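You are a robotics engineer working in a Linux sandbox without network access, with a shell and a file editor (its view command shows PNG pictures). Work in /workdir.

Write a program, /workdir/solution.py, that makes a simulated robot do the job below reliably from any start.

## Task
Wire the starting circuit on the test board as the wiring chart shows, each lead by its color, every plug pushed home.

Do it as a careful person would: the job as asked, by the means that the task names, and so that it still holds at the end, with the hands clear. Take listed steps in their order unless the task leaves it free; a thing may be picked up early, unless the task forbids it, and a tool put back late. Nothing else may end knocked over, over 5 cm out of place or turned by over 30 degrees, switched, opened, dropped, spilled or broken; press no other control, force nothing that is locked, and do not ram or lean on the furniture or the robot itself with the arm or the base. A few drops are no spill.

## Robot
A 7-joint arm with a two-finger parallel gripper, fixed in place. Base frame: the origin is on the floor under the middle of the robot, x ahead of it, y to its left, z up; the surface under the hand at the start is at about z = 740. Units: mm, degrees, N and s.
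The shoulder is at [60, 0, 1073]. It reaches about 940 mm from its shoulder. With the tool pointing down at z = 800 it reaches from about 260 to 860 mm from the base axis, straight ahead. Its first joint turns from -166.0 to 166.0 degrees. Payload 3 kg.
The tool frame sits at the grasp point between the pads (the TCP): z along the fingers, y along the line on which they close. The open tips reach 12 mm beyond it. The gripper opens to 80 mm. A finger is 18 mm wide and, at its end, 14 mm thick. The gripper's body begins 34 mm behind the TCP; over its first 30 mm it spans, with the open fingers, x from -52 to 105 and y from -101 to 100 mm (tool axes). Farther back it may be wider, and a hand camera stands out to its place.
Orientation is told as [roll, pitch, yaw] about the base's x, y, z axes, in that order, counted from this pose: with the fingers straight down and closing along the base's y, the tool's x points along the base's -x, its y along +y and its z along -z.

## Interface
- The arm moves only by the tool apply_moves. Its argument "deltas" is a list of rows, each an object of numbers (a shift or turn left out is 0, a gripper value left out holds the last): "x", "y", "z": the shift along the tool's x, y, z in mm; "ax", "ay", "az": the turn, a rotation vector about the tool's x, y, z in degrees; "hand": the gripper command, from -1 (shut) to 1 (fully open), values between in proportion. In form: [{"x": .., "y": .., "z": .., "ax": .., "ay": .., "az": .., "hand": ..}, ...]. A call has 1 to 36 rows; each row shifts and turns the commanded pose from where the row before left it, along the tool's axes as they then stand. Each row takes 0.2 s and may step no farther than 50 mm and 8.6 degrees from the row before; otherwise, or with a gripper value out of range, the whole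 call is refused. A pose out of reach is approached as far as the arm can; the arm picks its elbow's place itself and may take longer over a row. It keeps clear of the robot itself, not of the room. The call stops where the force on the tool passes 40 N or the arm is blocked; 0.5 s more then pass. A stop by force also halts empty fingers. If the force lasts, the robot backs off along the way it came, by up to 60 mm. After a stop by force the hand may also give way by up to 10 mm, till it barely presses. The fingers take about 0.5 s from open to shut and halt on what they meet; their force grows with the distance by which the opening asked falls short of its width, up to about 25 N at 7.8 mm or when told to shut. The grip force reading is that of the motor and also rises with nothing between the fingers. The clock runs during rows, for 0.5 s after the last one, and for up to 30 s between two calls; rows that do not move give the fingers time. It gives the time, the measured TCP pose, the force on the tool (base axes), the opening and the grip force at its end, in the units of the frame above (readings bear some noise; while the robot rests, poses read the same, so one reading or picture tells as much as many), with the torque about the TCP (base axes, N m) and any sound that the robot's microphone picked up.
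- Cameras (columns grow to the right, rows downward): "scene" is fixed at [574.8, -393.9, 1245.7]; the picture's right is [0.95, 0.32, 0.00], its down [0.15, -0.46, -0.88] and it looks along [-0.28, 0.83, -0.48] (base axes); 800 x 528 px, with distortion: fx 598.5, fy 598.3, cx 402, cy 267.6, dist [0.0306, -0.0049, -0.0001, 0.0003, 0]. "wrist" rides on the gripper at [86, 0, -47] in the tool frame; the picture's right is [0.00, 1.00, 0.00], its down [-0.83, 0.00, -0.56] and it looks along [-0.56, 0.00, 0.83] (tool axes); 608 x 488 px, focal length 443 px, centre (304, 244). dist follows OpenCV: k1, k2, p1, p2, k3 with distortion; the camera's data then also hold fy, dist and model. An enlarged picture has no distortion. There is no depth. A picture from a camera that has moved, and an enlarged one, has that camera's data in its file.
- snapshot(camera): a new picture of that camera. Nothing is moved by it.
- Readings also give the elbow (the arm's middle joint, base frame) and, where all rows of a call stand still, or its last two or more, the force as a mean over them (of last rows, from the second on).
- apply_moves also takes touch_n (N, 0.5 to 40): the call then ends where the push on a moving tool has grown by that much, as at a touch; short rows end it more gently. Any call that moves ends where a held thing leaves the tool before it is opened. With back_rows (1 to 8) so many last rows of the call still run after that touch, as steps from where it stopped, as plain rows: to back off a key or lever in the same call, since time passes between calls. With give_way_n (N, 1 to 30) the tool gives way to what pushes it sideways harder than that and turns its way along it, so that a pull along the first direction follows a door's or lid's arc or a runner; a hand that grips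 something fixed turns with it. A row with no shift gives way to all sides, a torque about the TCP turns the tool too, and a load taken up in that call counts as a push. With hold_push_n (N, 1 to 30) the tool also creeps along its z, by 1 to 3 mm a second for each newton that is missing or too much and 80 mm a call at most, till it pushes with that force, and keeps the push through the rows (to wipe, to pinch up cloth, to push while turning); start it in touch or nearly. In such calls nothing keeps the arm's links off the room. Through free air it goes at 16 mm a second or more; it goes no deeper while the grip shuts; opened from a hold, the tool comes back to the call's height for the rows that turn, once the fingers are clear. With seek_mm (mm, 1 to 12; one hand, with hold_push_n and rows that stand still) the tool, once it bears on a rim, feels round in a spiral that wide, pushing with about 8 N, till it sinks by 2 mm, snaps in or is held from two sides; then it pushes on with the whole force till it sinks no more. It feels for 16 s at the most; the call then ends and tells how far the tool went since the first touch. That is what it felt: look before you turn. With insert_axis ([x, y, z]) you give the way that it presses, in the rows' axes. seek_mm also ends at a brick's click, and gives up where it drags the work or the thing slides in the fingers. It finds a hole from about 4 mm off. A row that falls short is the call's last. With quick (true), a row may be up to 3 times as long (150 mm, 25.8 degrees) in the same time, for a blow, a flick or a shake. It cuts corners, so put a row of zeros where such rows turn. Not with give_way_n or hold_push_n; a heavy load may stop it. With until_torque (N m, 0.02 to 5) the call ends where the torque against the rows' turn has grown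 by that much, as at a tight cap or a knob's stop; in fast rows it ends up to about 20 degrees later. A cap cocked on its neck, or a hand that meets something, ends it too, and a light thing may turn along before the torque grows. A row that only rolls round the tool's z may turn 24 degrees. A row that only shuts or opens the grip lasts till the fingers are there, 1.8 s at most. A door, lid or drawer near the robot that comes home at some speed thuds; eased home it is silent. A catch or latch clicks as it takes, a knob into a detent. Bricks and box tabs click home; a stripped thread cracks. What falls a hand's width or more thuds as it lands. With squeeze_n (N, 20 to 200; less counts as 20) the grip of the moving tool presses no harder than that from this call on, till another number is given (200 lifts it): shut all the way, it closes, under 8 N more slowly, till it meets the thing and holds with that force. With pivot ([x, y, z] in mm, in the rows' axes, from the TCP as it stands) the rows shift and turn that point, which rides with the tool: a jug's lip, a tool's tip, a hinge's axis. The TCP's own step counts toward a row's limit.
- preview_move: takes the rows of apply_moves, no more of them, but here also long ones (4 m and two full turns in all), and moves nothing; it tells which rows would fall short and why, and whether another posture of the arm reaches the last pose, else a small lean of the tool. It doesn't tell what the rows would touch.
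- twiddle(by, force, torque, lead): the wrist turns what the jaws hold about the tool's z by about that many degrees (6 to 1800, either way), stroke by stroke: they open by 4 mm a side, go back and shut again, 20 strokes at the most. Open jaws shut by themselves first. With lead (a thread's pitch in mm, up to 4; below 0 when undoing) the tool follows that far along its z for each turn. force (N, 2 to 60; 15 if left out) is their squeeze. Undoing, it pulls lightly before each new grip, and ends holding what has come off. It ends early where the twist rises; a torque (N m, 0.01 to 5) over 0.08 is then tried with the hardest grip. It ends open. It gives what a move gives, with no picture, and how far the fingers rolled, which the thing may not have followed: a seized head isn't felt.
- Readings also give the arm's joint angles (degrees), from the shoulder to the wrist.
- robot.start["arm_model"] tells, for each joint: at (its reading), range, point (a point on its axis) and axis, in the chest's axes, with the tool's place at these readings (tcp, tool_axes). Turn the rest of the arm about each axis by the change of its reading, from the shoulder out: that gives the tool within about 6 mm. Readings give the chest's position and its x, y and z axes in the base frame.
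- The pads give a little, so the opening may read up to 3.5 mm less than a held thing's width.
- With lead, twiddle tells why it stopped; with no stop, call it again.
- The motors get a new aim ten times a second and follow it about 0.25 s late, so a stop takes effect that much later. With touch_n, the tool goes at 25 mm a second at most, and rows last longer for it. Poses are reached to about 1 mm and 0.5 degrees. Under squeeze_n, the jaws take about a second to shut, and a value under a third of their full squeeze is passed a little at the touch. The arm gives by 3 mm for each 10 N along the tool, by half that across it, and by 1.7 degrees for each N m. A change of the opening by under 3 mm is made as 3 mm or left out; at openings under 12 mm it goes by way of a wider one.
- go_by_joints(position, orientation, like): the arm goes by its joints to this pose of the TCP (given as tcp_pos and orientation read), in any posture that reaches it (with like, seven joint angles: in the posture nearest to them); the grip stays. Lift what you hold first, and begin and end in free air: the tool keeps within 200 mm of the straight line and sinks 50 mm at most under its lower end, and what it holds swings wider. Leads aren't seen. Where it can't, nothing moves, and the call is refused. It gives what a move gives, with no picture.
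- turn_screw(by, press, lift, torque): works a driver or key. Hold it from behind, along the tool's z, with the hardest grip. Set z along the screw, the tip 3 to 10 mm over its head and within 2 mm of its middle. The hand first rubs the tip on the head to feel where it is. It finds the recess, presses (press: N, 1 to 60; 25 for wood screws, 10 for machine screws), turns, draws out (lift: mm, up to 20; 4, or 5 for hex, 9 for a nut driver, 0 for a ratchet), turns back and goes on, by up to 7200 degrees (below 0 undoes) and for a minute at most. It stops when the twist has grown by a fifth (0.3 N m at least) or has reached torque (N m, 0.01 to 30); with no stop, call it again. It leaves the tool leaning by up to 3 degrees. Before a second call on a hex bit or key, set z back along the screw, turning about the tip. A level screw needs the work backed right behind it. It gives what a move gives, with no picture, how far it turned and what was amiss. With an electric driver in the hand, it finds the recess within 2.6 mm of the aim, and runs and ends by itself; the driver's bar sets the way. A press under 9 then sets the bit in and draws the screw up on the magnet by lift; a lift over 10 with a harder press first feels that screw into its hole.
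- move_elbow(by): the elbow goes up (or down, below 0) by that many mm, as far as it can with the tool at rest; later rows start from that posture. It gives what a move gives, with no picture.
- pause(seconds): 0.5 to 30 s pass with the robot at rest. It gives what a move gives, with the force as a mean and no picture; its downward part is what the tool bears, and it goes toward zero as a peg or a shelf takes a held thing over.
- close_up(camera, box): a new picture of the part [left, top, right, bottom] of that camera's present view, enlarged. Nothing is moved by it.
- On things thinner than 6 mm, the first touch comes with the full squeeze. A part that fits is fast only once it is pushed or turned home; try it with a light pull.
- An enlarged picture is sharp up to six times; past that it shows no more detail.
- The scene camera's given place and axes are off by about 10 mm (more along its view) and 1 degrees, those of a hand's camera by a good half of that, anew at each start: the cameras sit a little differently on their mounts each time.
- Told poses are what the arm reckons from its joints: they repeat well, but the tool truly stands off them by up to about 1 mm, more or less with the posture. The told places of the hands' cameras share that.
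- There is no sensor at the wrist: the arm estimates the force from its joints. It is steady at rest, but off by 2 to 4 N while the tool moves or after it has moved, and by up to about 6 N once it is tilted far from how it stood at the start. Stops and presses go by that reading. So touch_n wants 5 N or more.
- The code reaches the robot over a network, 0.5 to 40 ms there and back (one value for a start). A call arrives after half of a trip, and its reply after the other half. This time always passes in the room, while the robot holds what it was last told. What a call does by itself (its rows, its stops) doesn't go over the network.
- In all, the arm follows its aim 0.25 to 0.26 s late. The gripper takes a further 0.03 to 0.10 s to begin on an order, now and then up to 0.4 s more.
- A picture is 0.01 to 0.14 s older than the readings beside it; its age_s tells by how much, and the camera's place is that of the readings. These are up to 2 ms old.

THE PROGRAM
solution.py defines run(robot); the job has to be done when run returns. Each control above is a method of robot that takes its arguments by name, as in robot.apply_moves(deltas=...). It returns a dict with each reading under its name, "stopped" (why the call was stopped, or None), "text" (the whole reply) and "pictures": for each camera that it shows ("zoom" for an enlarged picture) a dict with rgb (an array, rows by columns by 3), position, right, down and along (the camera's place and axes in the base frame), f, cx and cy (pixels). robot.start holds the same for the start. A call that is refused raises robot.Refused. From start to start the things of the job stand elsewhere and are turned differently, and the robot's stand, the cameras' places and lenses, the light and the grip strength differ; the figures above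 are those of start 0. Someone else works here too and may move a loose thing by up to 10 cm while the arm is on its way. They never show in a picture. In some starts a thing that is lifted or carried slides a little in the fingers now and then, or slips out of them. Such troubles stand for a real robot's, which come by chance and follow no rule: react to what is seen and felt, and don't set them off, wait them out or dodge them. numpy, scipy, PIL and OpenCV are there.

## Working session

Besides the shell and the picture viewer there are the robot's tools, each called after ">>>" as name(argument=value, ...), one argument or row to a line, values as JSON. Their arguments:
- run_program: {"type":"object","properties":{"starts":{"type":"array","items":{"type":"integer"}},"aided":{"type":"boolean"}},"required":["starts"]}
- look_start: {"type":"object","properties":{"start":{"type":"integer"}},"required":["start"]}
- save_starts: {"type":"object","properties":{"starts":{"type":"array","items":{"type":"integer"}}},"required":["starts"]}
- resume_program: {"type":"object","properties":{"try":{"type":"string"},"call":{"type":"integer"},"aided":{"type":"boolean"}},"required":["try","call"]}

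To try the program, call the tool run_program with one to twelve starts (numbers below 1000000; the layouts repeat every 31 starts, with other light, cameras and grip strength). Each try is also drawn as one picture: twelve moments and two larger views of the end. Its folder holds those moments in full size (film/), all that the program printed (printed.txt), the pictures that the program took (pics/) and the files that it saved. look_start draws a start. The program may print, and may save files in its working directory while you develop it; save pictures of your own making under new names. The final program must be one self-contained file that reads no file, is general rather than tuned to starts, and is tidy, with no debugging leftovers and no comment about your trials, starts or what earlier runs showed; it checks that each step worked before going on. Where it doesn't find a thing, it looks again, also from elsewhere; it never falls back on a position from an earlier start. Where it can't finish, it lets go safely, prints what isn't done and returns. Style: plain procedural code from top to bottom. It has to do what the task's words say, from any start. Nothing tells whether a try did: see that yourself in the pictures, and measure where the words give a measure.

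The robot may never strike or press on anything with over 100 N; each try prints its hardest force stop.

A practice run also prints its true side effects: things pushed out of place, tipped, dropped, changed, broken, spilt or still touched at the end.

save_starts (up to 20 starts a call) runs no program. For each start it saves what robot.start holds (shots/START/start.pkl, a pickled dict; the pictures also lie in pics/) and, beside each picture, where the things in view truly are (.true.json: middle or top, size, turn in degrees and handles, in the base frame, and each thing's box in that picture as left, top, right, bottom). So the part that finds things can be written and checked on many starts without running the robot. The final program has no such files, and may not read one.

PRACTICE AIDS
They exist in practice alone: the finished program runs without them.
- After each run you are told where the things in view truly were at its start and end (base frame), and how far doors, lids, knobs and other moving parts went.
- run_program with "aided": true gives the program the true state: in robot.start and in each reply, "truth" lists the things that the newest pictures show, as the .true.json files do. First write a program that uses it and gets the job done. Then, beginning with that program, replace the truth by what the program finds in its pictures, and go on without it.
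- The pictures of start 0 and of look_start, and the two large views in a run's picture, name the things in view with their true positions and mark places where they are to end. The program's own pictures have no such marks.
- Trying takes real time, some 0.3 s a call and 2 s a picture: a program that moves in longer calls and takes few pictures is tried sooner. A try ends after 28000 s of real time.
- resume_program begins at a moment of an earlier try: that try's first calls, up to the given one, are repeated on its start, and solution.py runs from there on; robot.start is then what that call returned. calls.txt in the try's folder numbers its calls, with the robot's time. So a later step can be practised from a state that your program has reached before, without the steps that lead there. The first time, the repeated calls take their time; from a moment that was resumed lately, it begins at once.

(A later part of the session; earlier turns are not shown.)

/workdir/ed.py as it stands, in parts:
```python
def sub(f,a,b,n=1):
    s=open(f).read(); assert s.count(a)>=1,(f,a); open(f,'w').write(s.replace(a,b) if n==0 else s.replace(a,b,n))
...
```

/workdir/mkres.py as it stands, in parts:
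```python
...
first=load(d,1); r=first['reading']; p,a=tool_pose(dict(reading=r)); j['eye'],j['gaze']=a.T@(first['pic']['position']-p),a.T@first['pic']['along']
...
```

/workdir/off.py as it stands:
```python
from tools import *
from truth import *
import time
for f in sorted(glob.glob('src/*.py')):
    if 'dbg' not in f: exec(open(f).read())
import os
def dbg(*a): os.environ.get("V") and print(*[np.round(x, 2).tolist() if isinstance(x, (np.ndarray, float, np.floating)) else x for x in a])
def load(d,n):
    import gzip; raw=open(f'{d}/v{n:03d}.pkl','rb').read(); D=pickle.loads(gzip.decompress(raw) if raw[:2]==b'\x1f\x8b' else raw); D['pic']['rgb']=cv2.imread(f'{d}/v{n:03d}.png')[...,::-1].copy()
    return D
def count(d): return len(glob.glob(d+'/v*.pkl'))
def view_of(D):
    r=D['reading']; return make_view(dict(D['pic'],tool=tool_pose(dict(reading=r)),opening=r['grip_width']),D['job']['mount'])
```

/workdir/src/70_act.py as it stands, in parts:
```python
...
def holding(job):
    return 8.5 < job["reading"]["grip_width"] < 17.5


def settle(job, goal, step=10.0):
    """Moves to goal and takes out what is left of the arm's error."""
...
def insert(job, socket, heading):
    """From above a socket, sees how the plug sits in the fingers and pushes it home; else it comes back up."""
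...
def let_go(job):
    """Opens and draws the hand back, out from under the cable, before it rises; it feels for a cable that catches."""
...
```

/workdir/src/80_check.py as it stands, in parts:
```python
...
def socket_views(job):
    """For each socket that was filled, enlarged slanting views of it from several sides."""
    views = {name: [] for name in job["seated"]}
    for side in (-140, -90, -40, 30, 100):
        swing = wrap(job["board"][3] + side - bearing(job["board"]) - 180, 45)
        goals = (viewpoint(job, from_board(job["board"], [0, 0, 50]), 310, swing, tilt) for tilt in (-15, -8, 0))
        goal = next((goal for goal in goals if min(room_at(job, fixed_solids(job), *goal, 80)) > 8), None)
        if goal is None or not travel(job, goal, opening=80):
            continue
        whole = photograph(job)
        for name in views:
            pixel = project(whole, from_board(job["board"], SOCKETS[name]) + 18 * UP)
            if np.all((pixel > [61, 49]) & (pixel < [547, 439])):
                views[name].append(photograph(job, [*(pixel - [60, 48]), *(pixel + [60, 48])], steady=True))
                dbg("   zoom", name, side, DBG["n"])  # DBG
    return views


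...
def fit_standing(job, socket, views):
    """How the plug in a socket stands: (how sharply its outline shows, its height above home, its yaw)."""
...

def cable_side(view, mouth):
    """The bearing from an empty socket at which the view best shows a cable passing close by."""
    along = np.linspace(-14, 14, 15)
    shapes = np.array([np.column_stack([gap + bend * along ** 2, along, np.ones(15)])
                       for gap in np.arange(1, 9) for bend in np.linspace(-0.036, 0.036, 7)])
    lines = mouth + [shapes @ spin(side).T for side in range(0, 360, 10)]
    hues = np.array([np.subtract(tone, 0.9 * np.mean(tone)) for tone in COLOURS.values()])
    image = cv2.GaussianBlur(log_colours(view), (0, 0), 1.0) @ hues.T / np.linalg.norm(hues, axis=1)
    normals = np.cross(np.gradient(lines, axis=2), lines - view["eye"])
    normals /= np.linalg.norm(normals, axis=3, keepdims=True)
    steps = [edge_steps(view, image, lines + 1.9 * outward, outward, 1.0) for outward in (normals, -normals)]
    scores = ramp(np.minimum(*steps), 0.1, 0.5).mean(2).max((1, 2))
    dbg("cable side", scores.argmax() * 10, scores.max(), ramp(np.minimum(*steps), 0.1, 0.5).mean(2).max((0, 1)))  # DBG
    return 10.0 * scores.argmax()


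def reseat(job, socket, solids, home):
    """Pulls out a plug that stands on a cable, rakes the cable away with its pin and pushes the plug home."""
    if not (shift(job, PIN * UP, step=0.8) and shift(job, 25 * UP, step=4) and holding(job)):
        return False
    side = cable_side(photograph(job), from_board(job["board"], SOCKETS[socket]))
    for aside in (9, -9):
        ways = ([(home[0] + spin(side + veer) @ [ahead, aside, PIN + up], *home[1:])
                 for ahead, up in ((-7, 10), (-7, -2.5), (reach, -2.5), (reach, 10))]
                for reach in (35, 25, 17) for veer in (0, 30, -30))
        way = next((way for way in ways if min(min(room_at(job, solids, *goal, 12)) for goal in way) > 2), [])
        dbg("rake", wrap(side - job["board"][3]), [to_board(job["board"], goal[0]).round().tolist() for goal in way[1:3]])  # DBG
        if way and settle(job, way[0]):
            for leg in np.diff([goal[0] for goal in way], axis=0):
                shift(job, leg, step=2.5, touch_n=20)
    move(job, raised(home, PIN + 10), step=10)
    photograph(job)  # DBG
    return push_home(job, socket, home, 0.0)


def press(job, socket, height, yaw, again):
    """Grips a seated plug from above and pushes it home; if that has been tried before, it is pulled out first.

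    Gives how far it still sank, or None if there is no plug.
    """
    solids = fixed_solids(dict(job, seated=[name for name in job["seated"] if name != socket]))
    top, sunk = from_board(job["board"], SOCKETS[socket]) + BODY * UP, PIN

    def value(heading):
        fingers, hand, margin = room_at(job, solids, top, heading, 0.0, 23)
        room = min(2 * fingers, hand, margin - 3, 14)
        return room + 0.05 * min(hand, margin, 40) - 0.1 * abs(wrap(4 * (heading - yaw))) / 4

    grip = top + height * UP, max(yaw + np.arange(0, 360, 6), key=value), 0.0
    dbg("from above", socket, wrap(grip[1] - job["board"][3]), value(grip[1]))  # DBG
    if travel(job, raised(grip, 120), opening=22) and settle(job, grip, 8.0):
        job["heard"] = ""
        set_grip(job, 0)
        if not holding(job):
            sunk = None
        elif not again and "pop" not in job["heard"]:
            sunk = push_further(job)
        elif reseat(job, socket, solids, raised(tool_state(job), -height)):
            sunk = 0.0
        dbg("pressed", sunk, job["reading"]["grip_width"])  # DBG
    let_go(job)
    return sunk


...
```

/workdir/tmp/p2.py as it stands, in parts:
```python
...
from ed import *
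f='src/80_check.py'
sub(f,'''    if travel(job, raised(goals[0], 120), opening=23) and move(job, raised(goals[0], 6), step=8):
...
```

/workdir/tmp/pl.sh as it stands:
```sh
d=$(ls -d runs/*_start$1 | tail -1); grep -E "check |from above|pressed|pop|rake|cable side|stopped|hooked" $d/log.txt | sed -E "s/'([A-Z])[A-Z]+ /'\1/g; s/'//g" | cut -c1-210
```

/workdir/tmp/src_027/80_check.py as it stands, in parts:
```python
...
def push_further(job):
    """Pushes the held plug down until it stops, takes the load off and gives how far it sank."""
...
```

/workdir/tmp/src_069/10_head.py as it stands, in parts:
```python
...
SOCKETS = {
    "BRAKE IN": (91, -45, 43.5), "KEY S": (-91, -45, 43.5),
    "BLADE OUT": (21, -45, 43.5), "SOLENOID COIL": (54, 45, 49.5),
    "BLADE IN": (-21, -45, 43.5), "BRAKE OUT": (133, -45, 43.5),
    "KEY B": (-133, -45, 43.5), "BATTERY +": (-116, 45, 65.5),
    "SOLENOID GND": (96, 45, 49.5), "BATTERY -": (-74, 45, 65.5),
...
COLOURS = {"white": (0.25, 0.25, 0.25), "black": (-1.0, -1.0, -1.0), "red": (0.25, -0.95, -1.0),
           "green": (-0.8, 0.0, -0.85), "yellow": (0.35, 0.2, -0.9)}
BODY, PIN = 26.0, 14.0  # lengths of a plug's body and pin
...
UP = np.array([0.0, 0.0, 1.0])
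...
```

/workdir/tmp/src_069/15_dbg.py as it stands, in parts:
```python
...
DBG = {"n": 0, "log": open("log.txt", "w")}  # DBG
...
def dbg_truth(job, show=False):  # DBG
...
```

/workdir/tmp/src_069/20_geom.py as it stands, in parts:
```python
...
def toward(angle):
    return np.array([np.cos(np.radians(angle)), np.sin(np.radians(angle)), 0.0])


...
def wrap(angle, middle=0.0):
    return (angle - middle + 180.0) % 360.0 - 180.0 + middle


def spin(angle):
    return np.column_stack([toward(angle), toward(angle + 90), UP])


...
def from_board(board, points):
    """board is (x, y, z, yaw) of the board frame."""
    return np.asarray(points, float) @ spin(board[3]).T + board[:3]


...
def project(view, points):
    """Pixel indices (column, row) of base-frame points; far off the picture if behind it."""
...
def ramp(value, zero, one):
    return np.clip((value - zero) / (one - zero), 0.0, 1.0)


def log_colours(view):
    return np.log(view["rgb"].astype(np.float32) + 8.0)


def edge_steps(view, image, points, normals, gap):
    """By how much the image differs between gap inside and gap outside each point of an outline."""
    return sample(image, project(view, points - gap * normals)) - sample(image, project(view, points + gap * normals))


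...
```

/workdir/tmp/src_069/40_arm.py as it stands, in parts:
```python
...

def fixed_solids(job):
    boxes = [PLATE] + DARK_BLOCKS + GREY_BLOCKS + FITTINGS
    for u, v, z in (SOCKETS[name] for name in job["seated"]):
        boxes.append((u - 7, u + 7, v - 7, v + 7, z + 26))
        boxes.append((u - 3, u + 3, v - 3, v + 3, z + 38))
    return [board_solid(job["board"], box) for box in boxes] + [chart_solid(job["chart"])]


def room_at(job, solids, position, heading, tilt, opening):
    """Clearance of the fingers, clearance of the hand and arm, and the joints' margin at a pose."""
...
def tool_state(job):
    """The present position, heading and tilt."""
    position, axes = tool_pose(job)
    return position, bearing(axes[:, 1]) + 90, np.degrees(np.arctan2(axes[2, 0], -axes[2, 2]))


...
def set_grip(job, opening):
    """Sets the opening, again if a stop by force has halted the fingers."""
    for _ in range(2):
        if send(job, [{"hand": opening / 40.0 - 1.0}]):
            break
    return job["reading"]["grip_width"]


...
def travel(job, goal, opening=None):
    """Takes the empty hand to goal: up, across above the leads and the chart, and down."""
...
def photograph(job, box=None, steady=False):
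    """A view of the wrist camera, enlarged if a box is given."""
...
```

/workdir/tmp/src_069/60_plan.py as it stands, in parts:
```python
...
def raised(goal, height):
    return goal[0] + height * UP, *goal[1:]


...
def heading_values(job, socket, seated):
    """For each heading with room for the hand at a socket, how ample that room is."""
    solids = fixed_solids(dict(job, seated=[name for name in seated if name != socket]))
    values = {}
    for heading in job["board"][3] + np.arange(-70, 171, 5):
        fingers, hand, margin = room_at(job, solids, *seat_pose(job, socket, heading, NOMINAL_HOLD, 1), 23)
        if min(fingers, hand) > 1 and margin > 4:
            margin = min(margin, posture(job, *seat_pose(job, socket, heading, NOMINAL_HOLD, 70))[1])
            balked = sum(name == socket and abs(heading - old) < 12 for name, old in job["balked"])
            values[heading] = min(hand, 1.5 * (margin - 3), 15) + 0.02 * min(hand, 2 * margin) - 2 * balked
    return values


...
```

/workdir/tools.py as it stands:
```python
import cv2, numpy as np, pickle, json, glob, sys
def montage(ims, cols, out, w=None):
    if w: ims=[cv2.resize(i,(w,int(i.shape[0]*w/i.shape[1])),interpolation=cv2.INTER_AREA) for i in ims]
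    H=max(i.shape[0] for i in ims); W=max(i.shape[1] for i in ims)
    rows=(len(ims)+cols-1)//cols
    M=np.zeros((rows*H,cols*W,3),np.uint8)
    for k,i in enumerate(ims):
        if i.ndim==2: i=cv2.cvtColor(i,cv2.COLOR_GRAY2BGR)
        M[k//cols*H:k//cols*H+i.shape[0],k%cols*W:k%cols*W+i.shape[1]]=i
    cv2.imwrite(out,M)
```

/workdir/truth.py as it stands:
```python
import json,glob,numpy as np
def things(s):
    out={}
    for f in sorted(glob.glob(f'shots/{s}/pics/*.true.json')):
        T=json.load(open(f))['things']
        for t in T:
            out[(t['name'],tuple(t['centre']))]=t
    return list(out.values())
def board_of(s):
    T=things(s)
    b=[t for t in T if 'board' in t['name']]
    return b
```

View /workdir/tmp/m1.png

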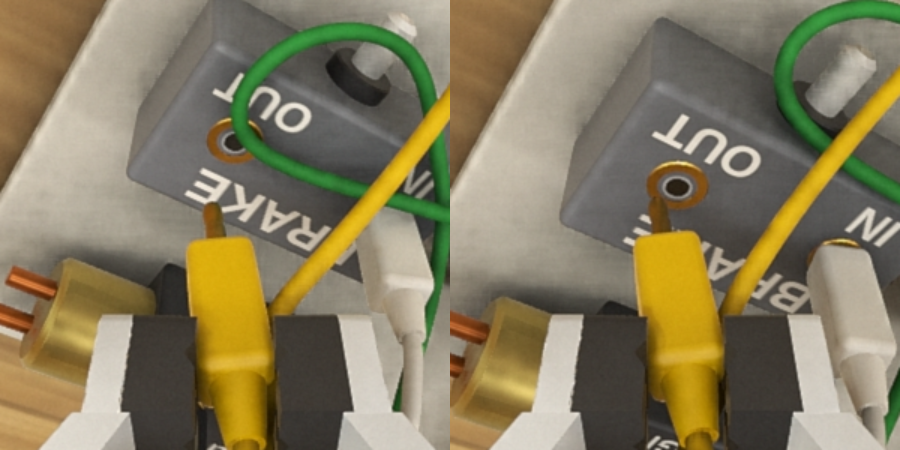

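```bash
cd /workdir && python - <<'E'
import sys; sys.path.insert(0,'.')
from ed import *
f='src/80_check.py'
s=open(f).read()
a=s.index('def cable_side'); b=s.index('def reseat')
new='''# Shapes that a cable may have, counted from a socket's mouth: passing by on the side of +x, and leaving a plug that way.
PASSING = np.array([[(gap + bend * along ** 2, along, 1) for along in range(-14, 15, 2)]
                    for gap in range(1, 9) for bend in np.linspace(-0.036, 0.036, 7)])
LEAVING = np.array([[(radius * (1 - cos), 0, 37 + radius * sin) for cos, sin, _ in map(toward, np.linspace(25, arc, 12))]
                    for radius in (6, 8, 11, 14, 18, 23, 29, 36, 45, 56) for arc in (70, 110)])


def cable_bearing(views, mouth, shapes):
    """The turn about a socket at which the views best show a cable of one of these shapes."""
    lines = mouth + [shapes @ spin(turn).T for turn in range(0, 360, 10)]
    hues = np.array([np.subtract(tone, 0.9 * np.mean(tone)) for tone in COLOURS.values()])
    total = 0.0
    for view in views:
        image = cv2.GaussianBlur(log_colours(view), (0, 0), 0.8) @ hues.T / np.linalg.norm(hues, axis=1)
        normals = np.cross(np.gradient(lines, axis=2), lines - view["eye"])
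        normals /= np.linalg.norm(normals, axis=3, keepdims=True)
        steps = [edge_steps(view, image, lines + 1.9 * outward, outward, 1.4) for outward in (normals, -normals)]
        total += ramp(np.minimum(*steps), 0.1, 0.5).mean(2)
    dbg("cable side", total.max((1, 2)).argmax() * 10, total.max((0, 1)) / len(views), np.unravel_index(total.argmax(), total.shape)[1])  # DBG
    return 10.0 * total.max((1, 2)).argmax()


'''
s=s[:a]+new+s[b:]
s=s.replace('side = cable_side(photograph(job), from_board(job["board"], SOCKETS[socket]))','side = cable_bearing([photograph(job)], from_board(job["board"], SOCKETS[socket]), PASSING)')
open(f,'w').write(s)
E
cat > tmp/t_lv.py <<'E'
import sys,os; sys.path.insert(0,'.')
from off import *
got=[]
def dbg(*a): got.append(a)
ims=[]
for r in sys.argv[1:]:
    d='runs/'+r; L=open(d+'/log.txt').read().split('\n')
    e=next(i for i,l in enumerate(L) if l.startswith('check '))
    z=[(l.split()[-2],int(l.split()[-1]),' '.join(l.split()[1:-2])) for l in L[:e] if l.startswith('   zoom')]
    wh=[min(n for s,n,_ in z if s==side)-1 for side in dict.fromkeys(s for s,_,_ in z)]
    W=[view_of(load(d,n)) for n in wh]; j=load(d,wh[0])['job']
    for name in SOCKETS:
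        Z=[view_of(load(d,n)) for s,n,m in z if m==name]
        m=from_board(j['board'],SOCKETS[name])
        a=cable_bearing(W,m,LEAVING); ga=got[-1]; b=cable_bearing(Z,m,LEAVING); gb=got[-1]
        print(r,name,a,round(ga[2].max(),2),list(COLOURS)[ga[2].argmax()],'|',b,round(gb[2].max(),2),list(COLOURS)[gb[2].argmax()], [c for c in COLOURS if name in j['circuit'][c]])
        v=W[2]; c=project(v,m+45*UP); im=cv2.resize(cv2.getRectSubPix(v['rgb'][...,::-1].copy(),(110,110),tuple(map(float,c))),(330,330),interpolation=cv2.INTER_CUBIC)
        for ang,g,col in ((a,ga,(255,0,255)),(b,gb,(255,255,0))):
            for p in project(v,m+LEAVING[g[3]]@spin(ang).T): cv2.circle(im,tuple(np.int32((p-c)*3+165)),2,col,-1)
        ims.append(im)
montage(ims,10,'tmp/m1.png',190)
E
python tmp/t_lv.py 069_start146 069_start116 069_start117 069_start118
```

```text
Traceback (most recent call last):
  File "/workdir/tmp/t_lv.py", line 15, in <module>
    a=cable_bearing(W,m,LEAVING); ga=got[-1]; b=cable_bearing(Z,m,LEAVING); gb=got[-1]
                                     ~~~^^^^
IndexError: list index out of range
```

View /workdir/tmp/m1.png

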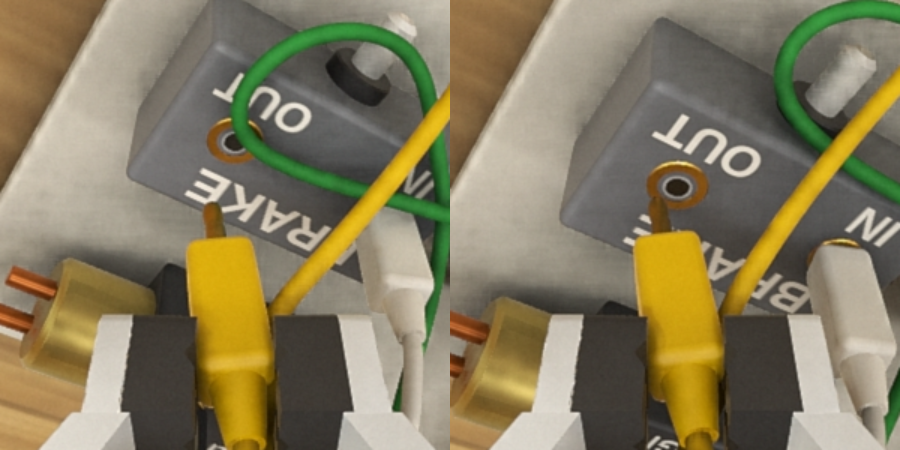

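```bash
cd /workdir && sed -i 's/^from off import \*/exec(open("off.py").read())/' tmp/t_lv.py && python tmp/t_lv.py 069_start146 069_start116 069_start117 069_start118 | cut -c5-
```

```text
start146 BRAKE IN 60.0 0.74 white | 50.0 0.71 white ['white']
start146 KEY S 30.0 0.75 white | 30.0 0.79 white ['white']
start146 BLADE OUT 210.0 0.67 black | 220.0 0.57 black ['green']
start146 SOLENOID COIL 240.0 0.58 green | 180.0 0.53 green ['green']
start146 BLADE IN 230.0 0.67 yellow | 240.0 0.58 black ['yellow']
start146 BRAKE OUT 0.0 0.68 yellow | 20.0 0.59 yellow ['yellow']
start146 KEY B 260.0 0.82 black | 190.0 0.57 black ['red']
start146 BATTERY + 270.0 0.7 black | 30.0 0.67 black ['red']
start146 SOLENOID GND 80.0 0.68 black | 80.0 0.69 black ['black']
start146 BATTERY - 190.0 0.69 black | 40.0 0.59 black ['black']
start116 BRAKE IN 150.0 0.37 yellow | 120.0 0.35 black ['white']
start116 KEY S 240.0 0.31 white | 260.0 0.22 white ['white']
start116 BLADE OUT 350.0 0.68 black | 350.0 0.64 black ['green']
start116 SOLENOID COIL 310.0 0.75 black | 350.0 0.62 black ['green']
start116 BLADE IN 50.0 0.67 black | 50.0 0.67 black ['yellow']
start116 BRAKE OUT 100.0 0.76 yellow | 80.0 0.67 black ['yellow']
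start116 KEY B 100.0 0.66 black | 100.0 0.66 black ['red']
start116 BATTERY + 60.0 0.78 black | 50.0 0.79 black ['red']
start116 SOLENOID GND 10.0 0.71 black | 350.0 0.6 black ['black']
start116 BATTERY - 260.0 0.87 black | 240.0 0.6 black ['black']
start117 BRAKE IN 310.0 0.53 yellow | 310.0 0.45 yellow ['white']
start117 KEY S 330.0 0.24 black | 270.0 0.23 white ['white']
start117 BLADE OUT 60.0 0.68 black | 40.0 0.57 black ['green']
start117 SOLENOID COIL 210.0 0.66 green | 210.0 0.65 green ['green']
start117 BLADE IN 50.0 0.67 black | 50.0 0.63 black ['yellow']
start117 BRAKE OUT 150.0 0.72 yellow | 250.0 0.62 yellow ['yellow']
start117 KEY B 260.0 0.7 black | 340.0 0.56 black ['red']
start117 BATTERY + 30.0 0.77 black | 30.0 0.79 black ['red']
start117 SOLENOID GND 170.0 0.67 black | 170.0 0.64 black ['black']
start117 BATTERY - 40.0 0.67 black | 90.0 0.67 black ['black']
start118 BRAKE IN 10.0 0.49 black | 30.0 0.36 black ['white']
start118 KEY S 280.0 0.24 white | 270.0 0.2 white ['white']
start118 BLADE OUT 60.0 0.73 black | 50.0 0.69 black ['green']
start118 SOLENOID COIL 340.0 0.91 black | 340.0 0.89 black ['green']
start118 BLADE IN 10.0 0.71 black | 50.0 0.61 yellow ['yellow']
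start118 BRAKE OUT 250.0 0.64 yellow | 240.0 0.59 yellow ['yellow']
start118 KEY B 30.0 0.88 black | 30.0 0.87 black ['red']
start118 BATTERY + 70.0 0.77 black | 70.0 0.78 black ['red']
start118 SOLENOID GND 200.0 0.74 black | 0.0 0.58 black ['black']
start118 BATTERY - 30.0 0.86 black | 30.0 0.84 black ['black']
```

View /workdir/tmp/m1.png

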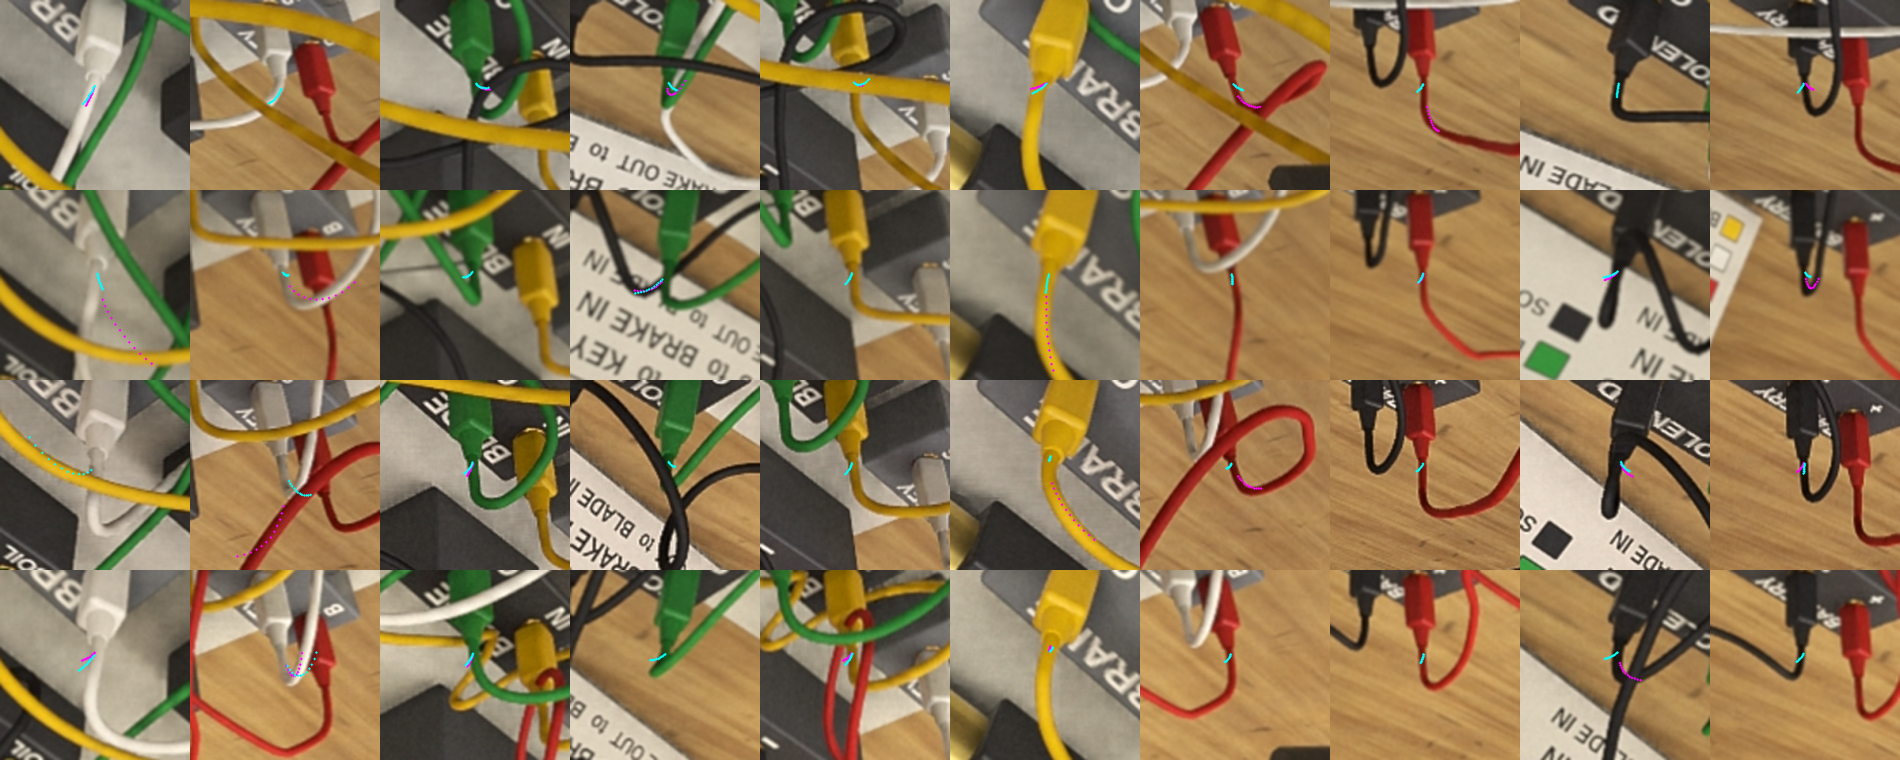

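```bash
cd /workdir && python - <<'E'
import sys; sys.path.insert(0,'.')
from ed import *
f='src/80_check.py'
s=open(f).read()
a=s.index('LEAVING = '); b=s.index('def cable_bearing')
s=s[:a]+'''LEAVING = np.array([np.cumsum([3 * toward(angle)[[1, 2, 0]] for angle in np.clip(bend * (np.arange(18) - rise), 0, most)],
                              axis=0)[4:] + 37 * UP
                    for rise in (0, 2, 4, 6) for bend in (3, 5, 7, 10, 14, 19, 25) for most in (45, 70, 95, 125, 160)])


'''+s[b:]
s=s.replace('def cable_bearing(views, mouth, shapes):','def cable_bearing(views, mouth, shapes, colours):')
s=s.replace('np.subtract(tone, 0.9 * np.mean(tone)) for tone in COLOURS.values()','np.subtract(COLOURS[name], 0.9 * np.mean(COLOURS[name])) for name in colours')
s=s.replace('SOCKETS[socket]), PASSING)','SOCKETS[socket]), PASSING, COLOURS)')
open(f,'w').write(s)
f='tmp/t_lv.py'
s=open(f).read()
s=s.replace("a=cable_bearing(W,m,LEAVING); ga=got[-1]; b=cable_bearing(Z,m,LEAVING); gb=got[-1]","C=[c for c in COLOURS if name in j['circuit'][c]]; a=cable_bearing(W,m,LEAVING,C); ga=got[-1]; b,gb=a,ga")
s=s.replace("        print(r,name,a,","        0 and print(r,name,a,").replace("        ims.append(im)","        cv2.putText(im,'%d %.2f'%(wrap(a-j['board'][3]),ga[2].max()),(5,320),0,1,(255,0,0),2); ims.append(im)").replace("(110,110)","(150,150)").replace("*3+165","*2.2+165").replace("m+45*UP","m+52*UP")
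open(f,'w').write(s)
E
grep -n "def sample" -A8 src/20_geom.py; python tmp/t_lv.py 069_start146 069_start116 069_start117 069_start118 081_start146
```

```text
63:def sample(image, pixels, outside=0.0):
64-    """The image's values at an array of pixels of any shape."""
65-    flat = np.clip(pixels, -1e4, 1e4).astype(np.float32).reshape(-1, 2)
66-    rows = np.resize(flat, (len(flat) // 2048 + 1, 2048, 2))
67-    values = cv2.remap(image, rows, None, cv2.INTER_LINEAR, borderValue=(outside,) * 4)
68-    return values.reshape(-1, *image.shape[2:])[:len(flat)].reshape(pixels.shape[:-1] + image.shape[2:])
69-
70-
71-def level_grid(middle, half, cell):
```

View /workdir/tmp/m1.png

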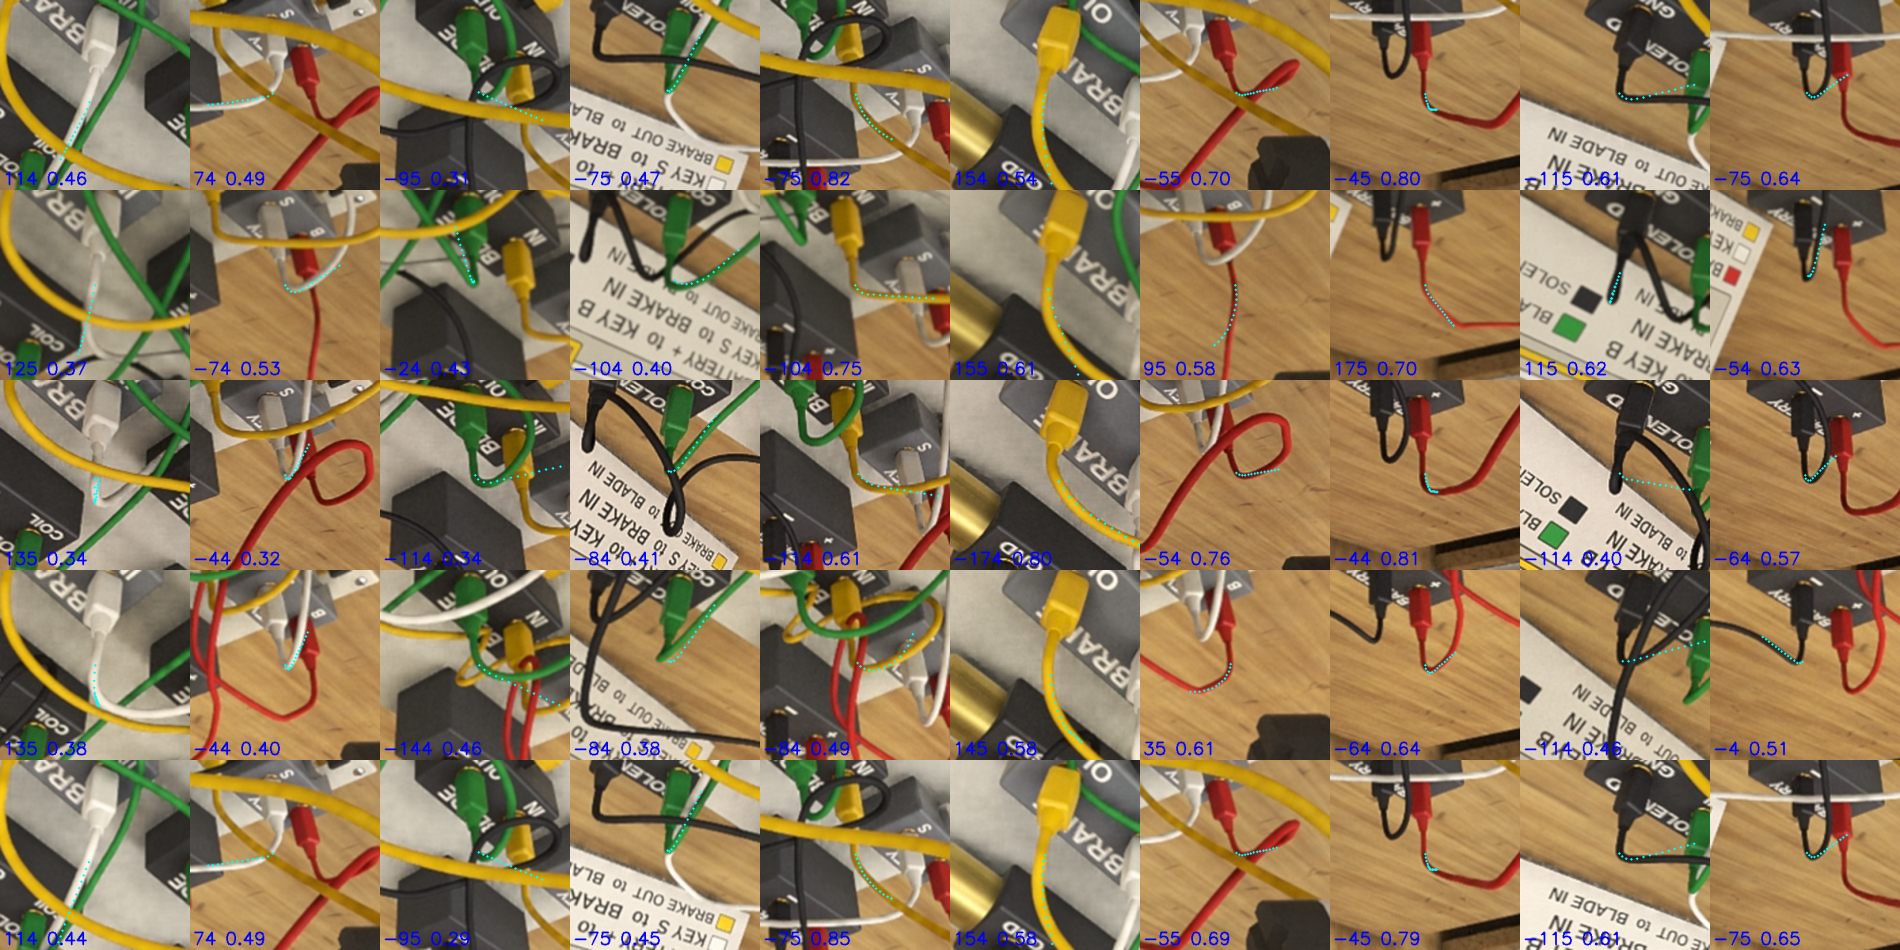

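```bash
cd /workdir && grep -n "heading_values(" src/*.py | cut -c1-150 && python - <<'E'
import sys; sys.path.insert(0,'.')
from ed import *
f='src/80_check.py'
sub(f,'''    """For each socket that was filled, enlarged slanting views of it from several sides."""
    views = {name: [] for name in job["seated"]}
''','''    """Slanting views of the board from several sides, and for each socket that was filled, enlarged ones."""
    wholes, views = [], {name: [] for name in job["seated"]}
''')
sub(f,'''        whole = photograph(job)
        for name in views:
            pixel = project(whole, ''','''        wholes.append(photograph(job))
        for name in views:
            pixel = project(wholes[-1], ''')
sub(f,"    return views\n","    return wholes, views\n")
s=open(f).read()
a=s.index('# Shapes that a cable'); b=s.index('def cable_bearing')
s=s[:a]+'''# Shapes that a cable may have, counted from a socket's mouth: passing by on the side of +x, or leaving a plug that way.
PASSING = np.array([[(gap + bend * along ** 2, along, 1) for along in range(-14, 15, 2)]
                    for gap in range(1, 9) for bend in np.linspace(-0.036, 0.036, 7)])
SLOPES = np.radians([np.clip(bend * (np.arange(18) - rise), 0, most) for rise in (0, 2, 4, 6)
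                     for bend in (3, 5, 7, 10, 14, 19, 25) for most in (45, 70, 95, 125, 160)])
LEAVING = 37 * UP + 3 * np.dstack([np.sin(SLOPES), 0 * SLOPES, np.cos(SLOPES)]).cumsum(1)[:, 4:]


'''+s[b:]
s=s.replace('"""The turn about a socket at which the views best show a cable of one of these shapes."""','"""The turn about a socket at which the views best show a cable of one of these shapes and colours."""')
s=s.replace("    total = 0.0\n    for view in views:\n        image = cv2.GaussianBlur(log_colours(view), (0, 0), 0.8)","    total = np.zeros((36, len(shapes), len(hues)))\n    for view in views:\n        image = cv2.GaussianBlur(log_colours(view), (0, 0), 0.8)")
s=s.replace('def reseat(job, socket, solids, home):','def reseat(job, socket, home):')
s=s.replace('''PASSING, COLOURS)
''','''PASSING, COLOURS)
    solids = fixed_solids(job, without=socket)
''')
a=s.index('def press(')
s=s[:a]+'''def press_heading(job, socket, yaw, views):
    """The heading for taking a seated plug from above: by its faces, with its cable running out between the fingers."""
    mouth, solids = from_board(job["board"], SOCKETS[socket]), fixed_solids(job, without=socket)
    cable = cable_bearing(views, mouth, LEAVING, [colour for colour, ends in job["circuit"].items() if socket in ends])

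    def value(heading):
        fingers, hand, margin = room_at(job, solids, mouth + BODY * UP, heading, 0.0, 23)
        room = min(2 * fingers, hand, margin - 3, 14) + 0.05 * min(hand, margin, 40)
        return room - 0.025 * abs(wrap(4 * (heading - yaw))) - 0.03 * abs(wrap(2 * (heading - cable)))

    dbg("from above", socket, "cable", wrap(cable - job["board"][3]), wrap(max(yaw + np.arange(0, 360, 6), key=value) - job["board"][3]))  # DBG
    return max(yaw + np.arange(0, 360, 6), key=value)


def press(job, socket, heading, height, again):
    """Grips a plug that stands high and pushes it home; if that has been tried before, it is pulled out first.

    Gives how far it still sank, or None if there is no plug.
    """
    grip, sunk = (from_board(job["board"], SOCKETS[socket]) + (BODY - 1 + height) * UP, heading, 0.0), PIN
    if travel(job, raised(grip, 120), opening=22) and settle(job, grip, 8.0):
        job["heard"] = ""
        set_grip(job, 0)
        if not holding(job):
            sunk = None
        elif not again and "pop" not in job["heard"]:
            sunk = push_further(job)
        elif reseat(job, socket, raised(tool_state(job), -height)):
            sunk = 0.0
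        dbg("pressed", sunk, job["reading"]["grip_width"])  # DBG
    let_go(job)
    return sunk


def check_board(job):
    """Looks at every plug that was put in, presses those that stand high and strikes off those that are out.

    Gives the sockets whose plugs it could not confirm to be home.
    """
    pressed, doubtful = {}, []
    for rounds_left in range(6, -1, -1):
        job["popped"] = False
        wholes, views = socket_views(job)
        seen = {name: fit_standing(job, name, views[name]) if views[name] else (0.0, 0.0, 0.0) for name in views}
        clear = {name: height for name, (score, height, _) in seen.items() if score > 0.65}
        level = np.clip(np.percentile(list(clear.values()) or [0], 35), -0.2, 0.6)
        dbg_truth(job, True); dbg("check", level, {name: "%.2f %.1f" % (score, height - level) for name, (score, height, _) in seen.items()})  # DBG
        firm = [name for name, sunk in pressed.items() if sunk < 1.5]
        doubtful = [name for name in seen
                    if (clear[name] - level > (1.4 if name in firm else 1.0) if name in clear else name not in firm)]
        if not doubtful or not rounds_left:
            break
        for name in doubtful:
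            height, yaw = (clear[name] - level, seen[name][2]) if name in clear else (2.0, job["seated"][name])
            heading = press_heading(job, name, yaw, wholes)
            pressed[name] = press(job, name, heading, height, name in pressed and name in clear)
            if pressed[name] is None:
                del job["seated"][name], pressed[name]
    return doubtful
'''
open(f,'w').write(s)
sub('src/40_arm.py','''def fixed_solids(job):
''','''def fixed_solids(job, without=None):
    """The board, the chart and the seated plugs, but for the plug in the socket named."""
''')
sub('src/40_arm.py','for name in job["seated"]):','for name in job["seated"] if name != without):')
sub('src/60_plan.py','fixed_solids(dict(job, seated=[name for name in seated if name != socket]))','fixed_solids(dict(job, seated=seated), without=socket)')
E
python mkres.py runs/069_start146 70 'print(check_board(job), len(job["seated"]))'
```

```text
src/60_plan.py:175:def heading_values(job, socket, seated):
src/60_plan.py:225:        later = max(heading_values(job, second, [*job["seated"], first]).values(), default=-99)
src/60_plan.py:227:        for heading, room in heading_values(job, first, job["seated"]).items():
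src/70_act.py:347:    values = heading_values(job, socket, job["seated"])
src/70_act.py:373:    values, before = heading_values(job, socket, job["seated"]), job["seated"][socket]
```

>>> resume_program(
  try="069_start146",
  call=609,
)

```text
start 146: the program ran to its end; ended at 1277 s after 316 calls; force stops 1, the hardest at 40 N; side effects: none; picture: runs/083_start146/film.png
truly, at the start (base frame, mm): red jumper lead middle [113.0, 519.0, 743.0]; red bullet plug middle [27.0, 425.0, 746.0], turned -32.0 degrees; red bullet plug middle [64.0, 401.0, 746.0], turned -32.0 degrees; white jumper lead middle [766.0, 116.0, 743.0]; white bullet plug middle [638.0, 112.0, 746.0], turned -78.0 degrees; white bullet plug middle [647.0, 69.0, 746.0], turned -78.0 degrees; yellow jumper lead middle [264.0, 597.0, 743.0]; yellow bullet plug middle [170.0, 511.0, 746.0], turned -38.0 degrees; green jumper lead middle [85.0, 647.0, 743.0]; green bullet plug middle [-8.0, 559.0, 746.0], turned -37.0 degrees; green bullet plug middle [28.0, 533.0, 746.0], turned -37.0 degrees; black jumper lead middle [546.0, 196.0, 743.0]; black bullet plug middle [460.0, 102.0, 746.0], turned -33.0 degrees; black bullet plug middle [497.0, 79.0, 746.0], turned -33.0 degrees; wiring chart middle [628.0, 543.0, 873.0], turned -36.0 degrees
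truly, at the end (base frame, mm): red jumper lead middle [286.0, 366.0, 835.0]; red bullet plug middle [318.0, 468.0, 813.0], turned -55.0 degrees; red bullet plug middle [243.0, 416.0, 791.0], turned 154.0 degrees; white jumper lead middle [392.0, 379.0, 823.0]; white bullet plug middle [272.0, 387.0, 791.0], turned -1.0 degrees; white bullet plug middle [401.0, 258.0, 791.0], turned -24.0 degrees; yellow jumper lead middle [331.0, 247.0, 799.0]; yellow bullet plug middle [322.0, 337.0, 791.0], turned -51.0 degrees; yellow bullet plug middle [431.0, 228.0, 791.0], turned -103.0 degrees; green jumper lead middle [390.0, 270.0, 808.0]; green bullet plug middle [351.0, 308.0, 791.0], turned -35.0 degrees; green bullet plug middle [438.0, 348.0, 797.0], turned 159.0 degrees; black jumper lead middle [368.0, 337.0, 845.0]; black bullet plug middle [348.0, 438.0, 813.0], turned 60.0 degrees; black bullet plug middle [468.0, 318.0, 797.0], turned 124.0 degrees; wiring chart middle [628.0, 543.0, 873.0], turned -36.0 degrees
[] 10
```

```bash
cd /workdir && sh tmp/pl.sh 146
```

```text
check 0.23 {BIN: 0.76 1.1, KS: 0.71 0.8, SCOIL: 0.79 -0.1, BOUT: 0.86 0.3, BOUT: 0.87 2.2, BIN: 0.86 2.3, KB: 0.81 -0.3, B+: 0.80 -0.0, SGND: 0.78 0.2, B-: 0.78 -0.3}
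cable side 70 [0.45] 21
from above BRAKE IN cable 114.91 -68.34
pressed 0.6 11.3
cable side 110 [0.58] 75
from above BRAKE OUT cable 154.91 -54.84
   mv t=1073.6 n=1 [132.3, -45.1, 71.0] sw 52 tilt -0 F [0.0, 0.3, -2.0] w 22.5 [61, 15, -25, 148, 21, 19, -64]  stopped in row 1: the force on the tool passed its limit at 40 N (the readings are from af
pressed 2.3 11.7
cable side 240 [0.85] 35
from above BLADE IN cable -75.09 85.03
pressed 0.9 11.5
check 0.06 {BIN: 0.75 0.8, KS: 0.73 0.6, SCOIL: 0.80 0.0, BOUT: 0.82 0.4, BOUT: 0.85 2.2, BIN: 0.81 -0.3, KB: 0.78 -0.2, B+: 0.81 -0.0, SGND: 0.78 0.3, B-: 0.79 -0.0}
cable side 170 [0.25] 34
from above BRAKE OUT cable -145.09 -148.59
   mv t=1204.2 n=18 [132.9, -45.3, 85.1] sw -41 tilt 0 F [1.1, 0.6, -3.7] w 11.3 [56, 12, -22, 149, 13, 20, 36] pop 
cable side 280 [0.33, 0.56, 0.6, 0.6, 0.83] 53
rake -35.09 [[133.0, -33.0, 81.0], [167.0, -58.0, 81.0]]
rake -35.09 [[122.0, -48.0, 81.0], [157.0, -72.0, 81.0]]
pressed 0.0 11.0
check 0.16 {BIN: 0.74 0.4, KS: 0.74 0.6, SCOIL: 0.80 -0.0, BOUT: 0.82 0.5, BOUT: 0.85 0.7, BIN: 0.82 0.3, KB: 0.80 -0.2, B+: 0.81 -0.1, SGND: 0.78 0.3, B-: 0.79 -0.1}
```

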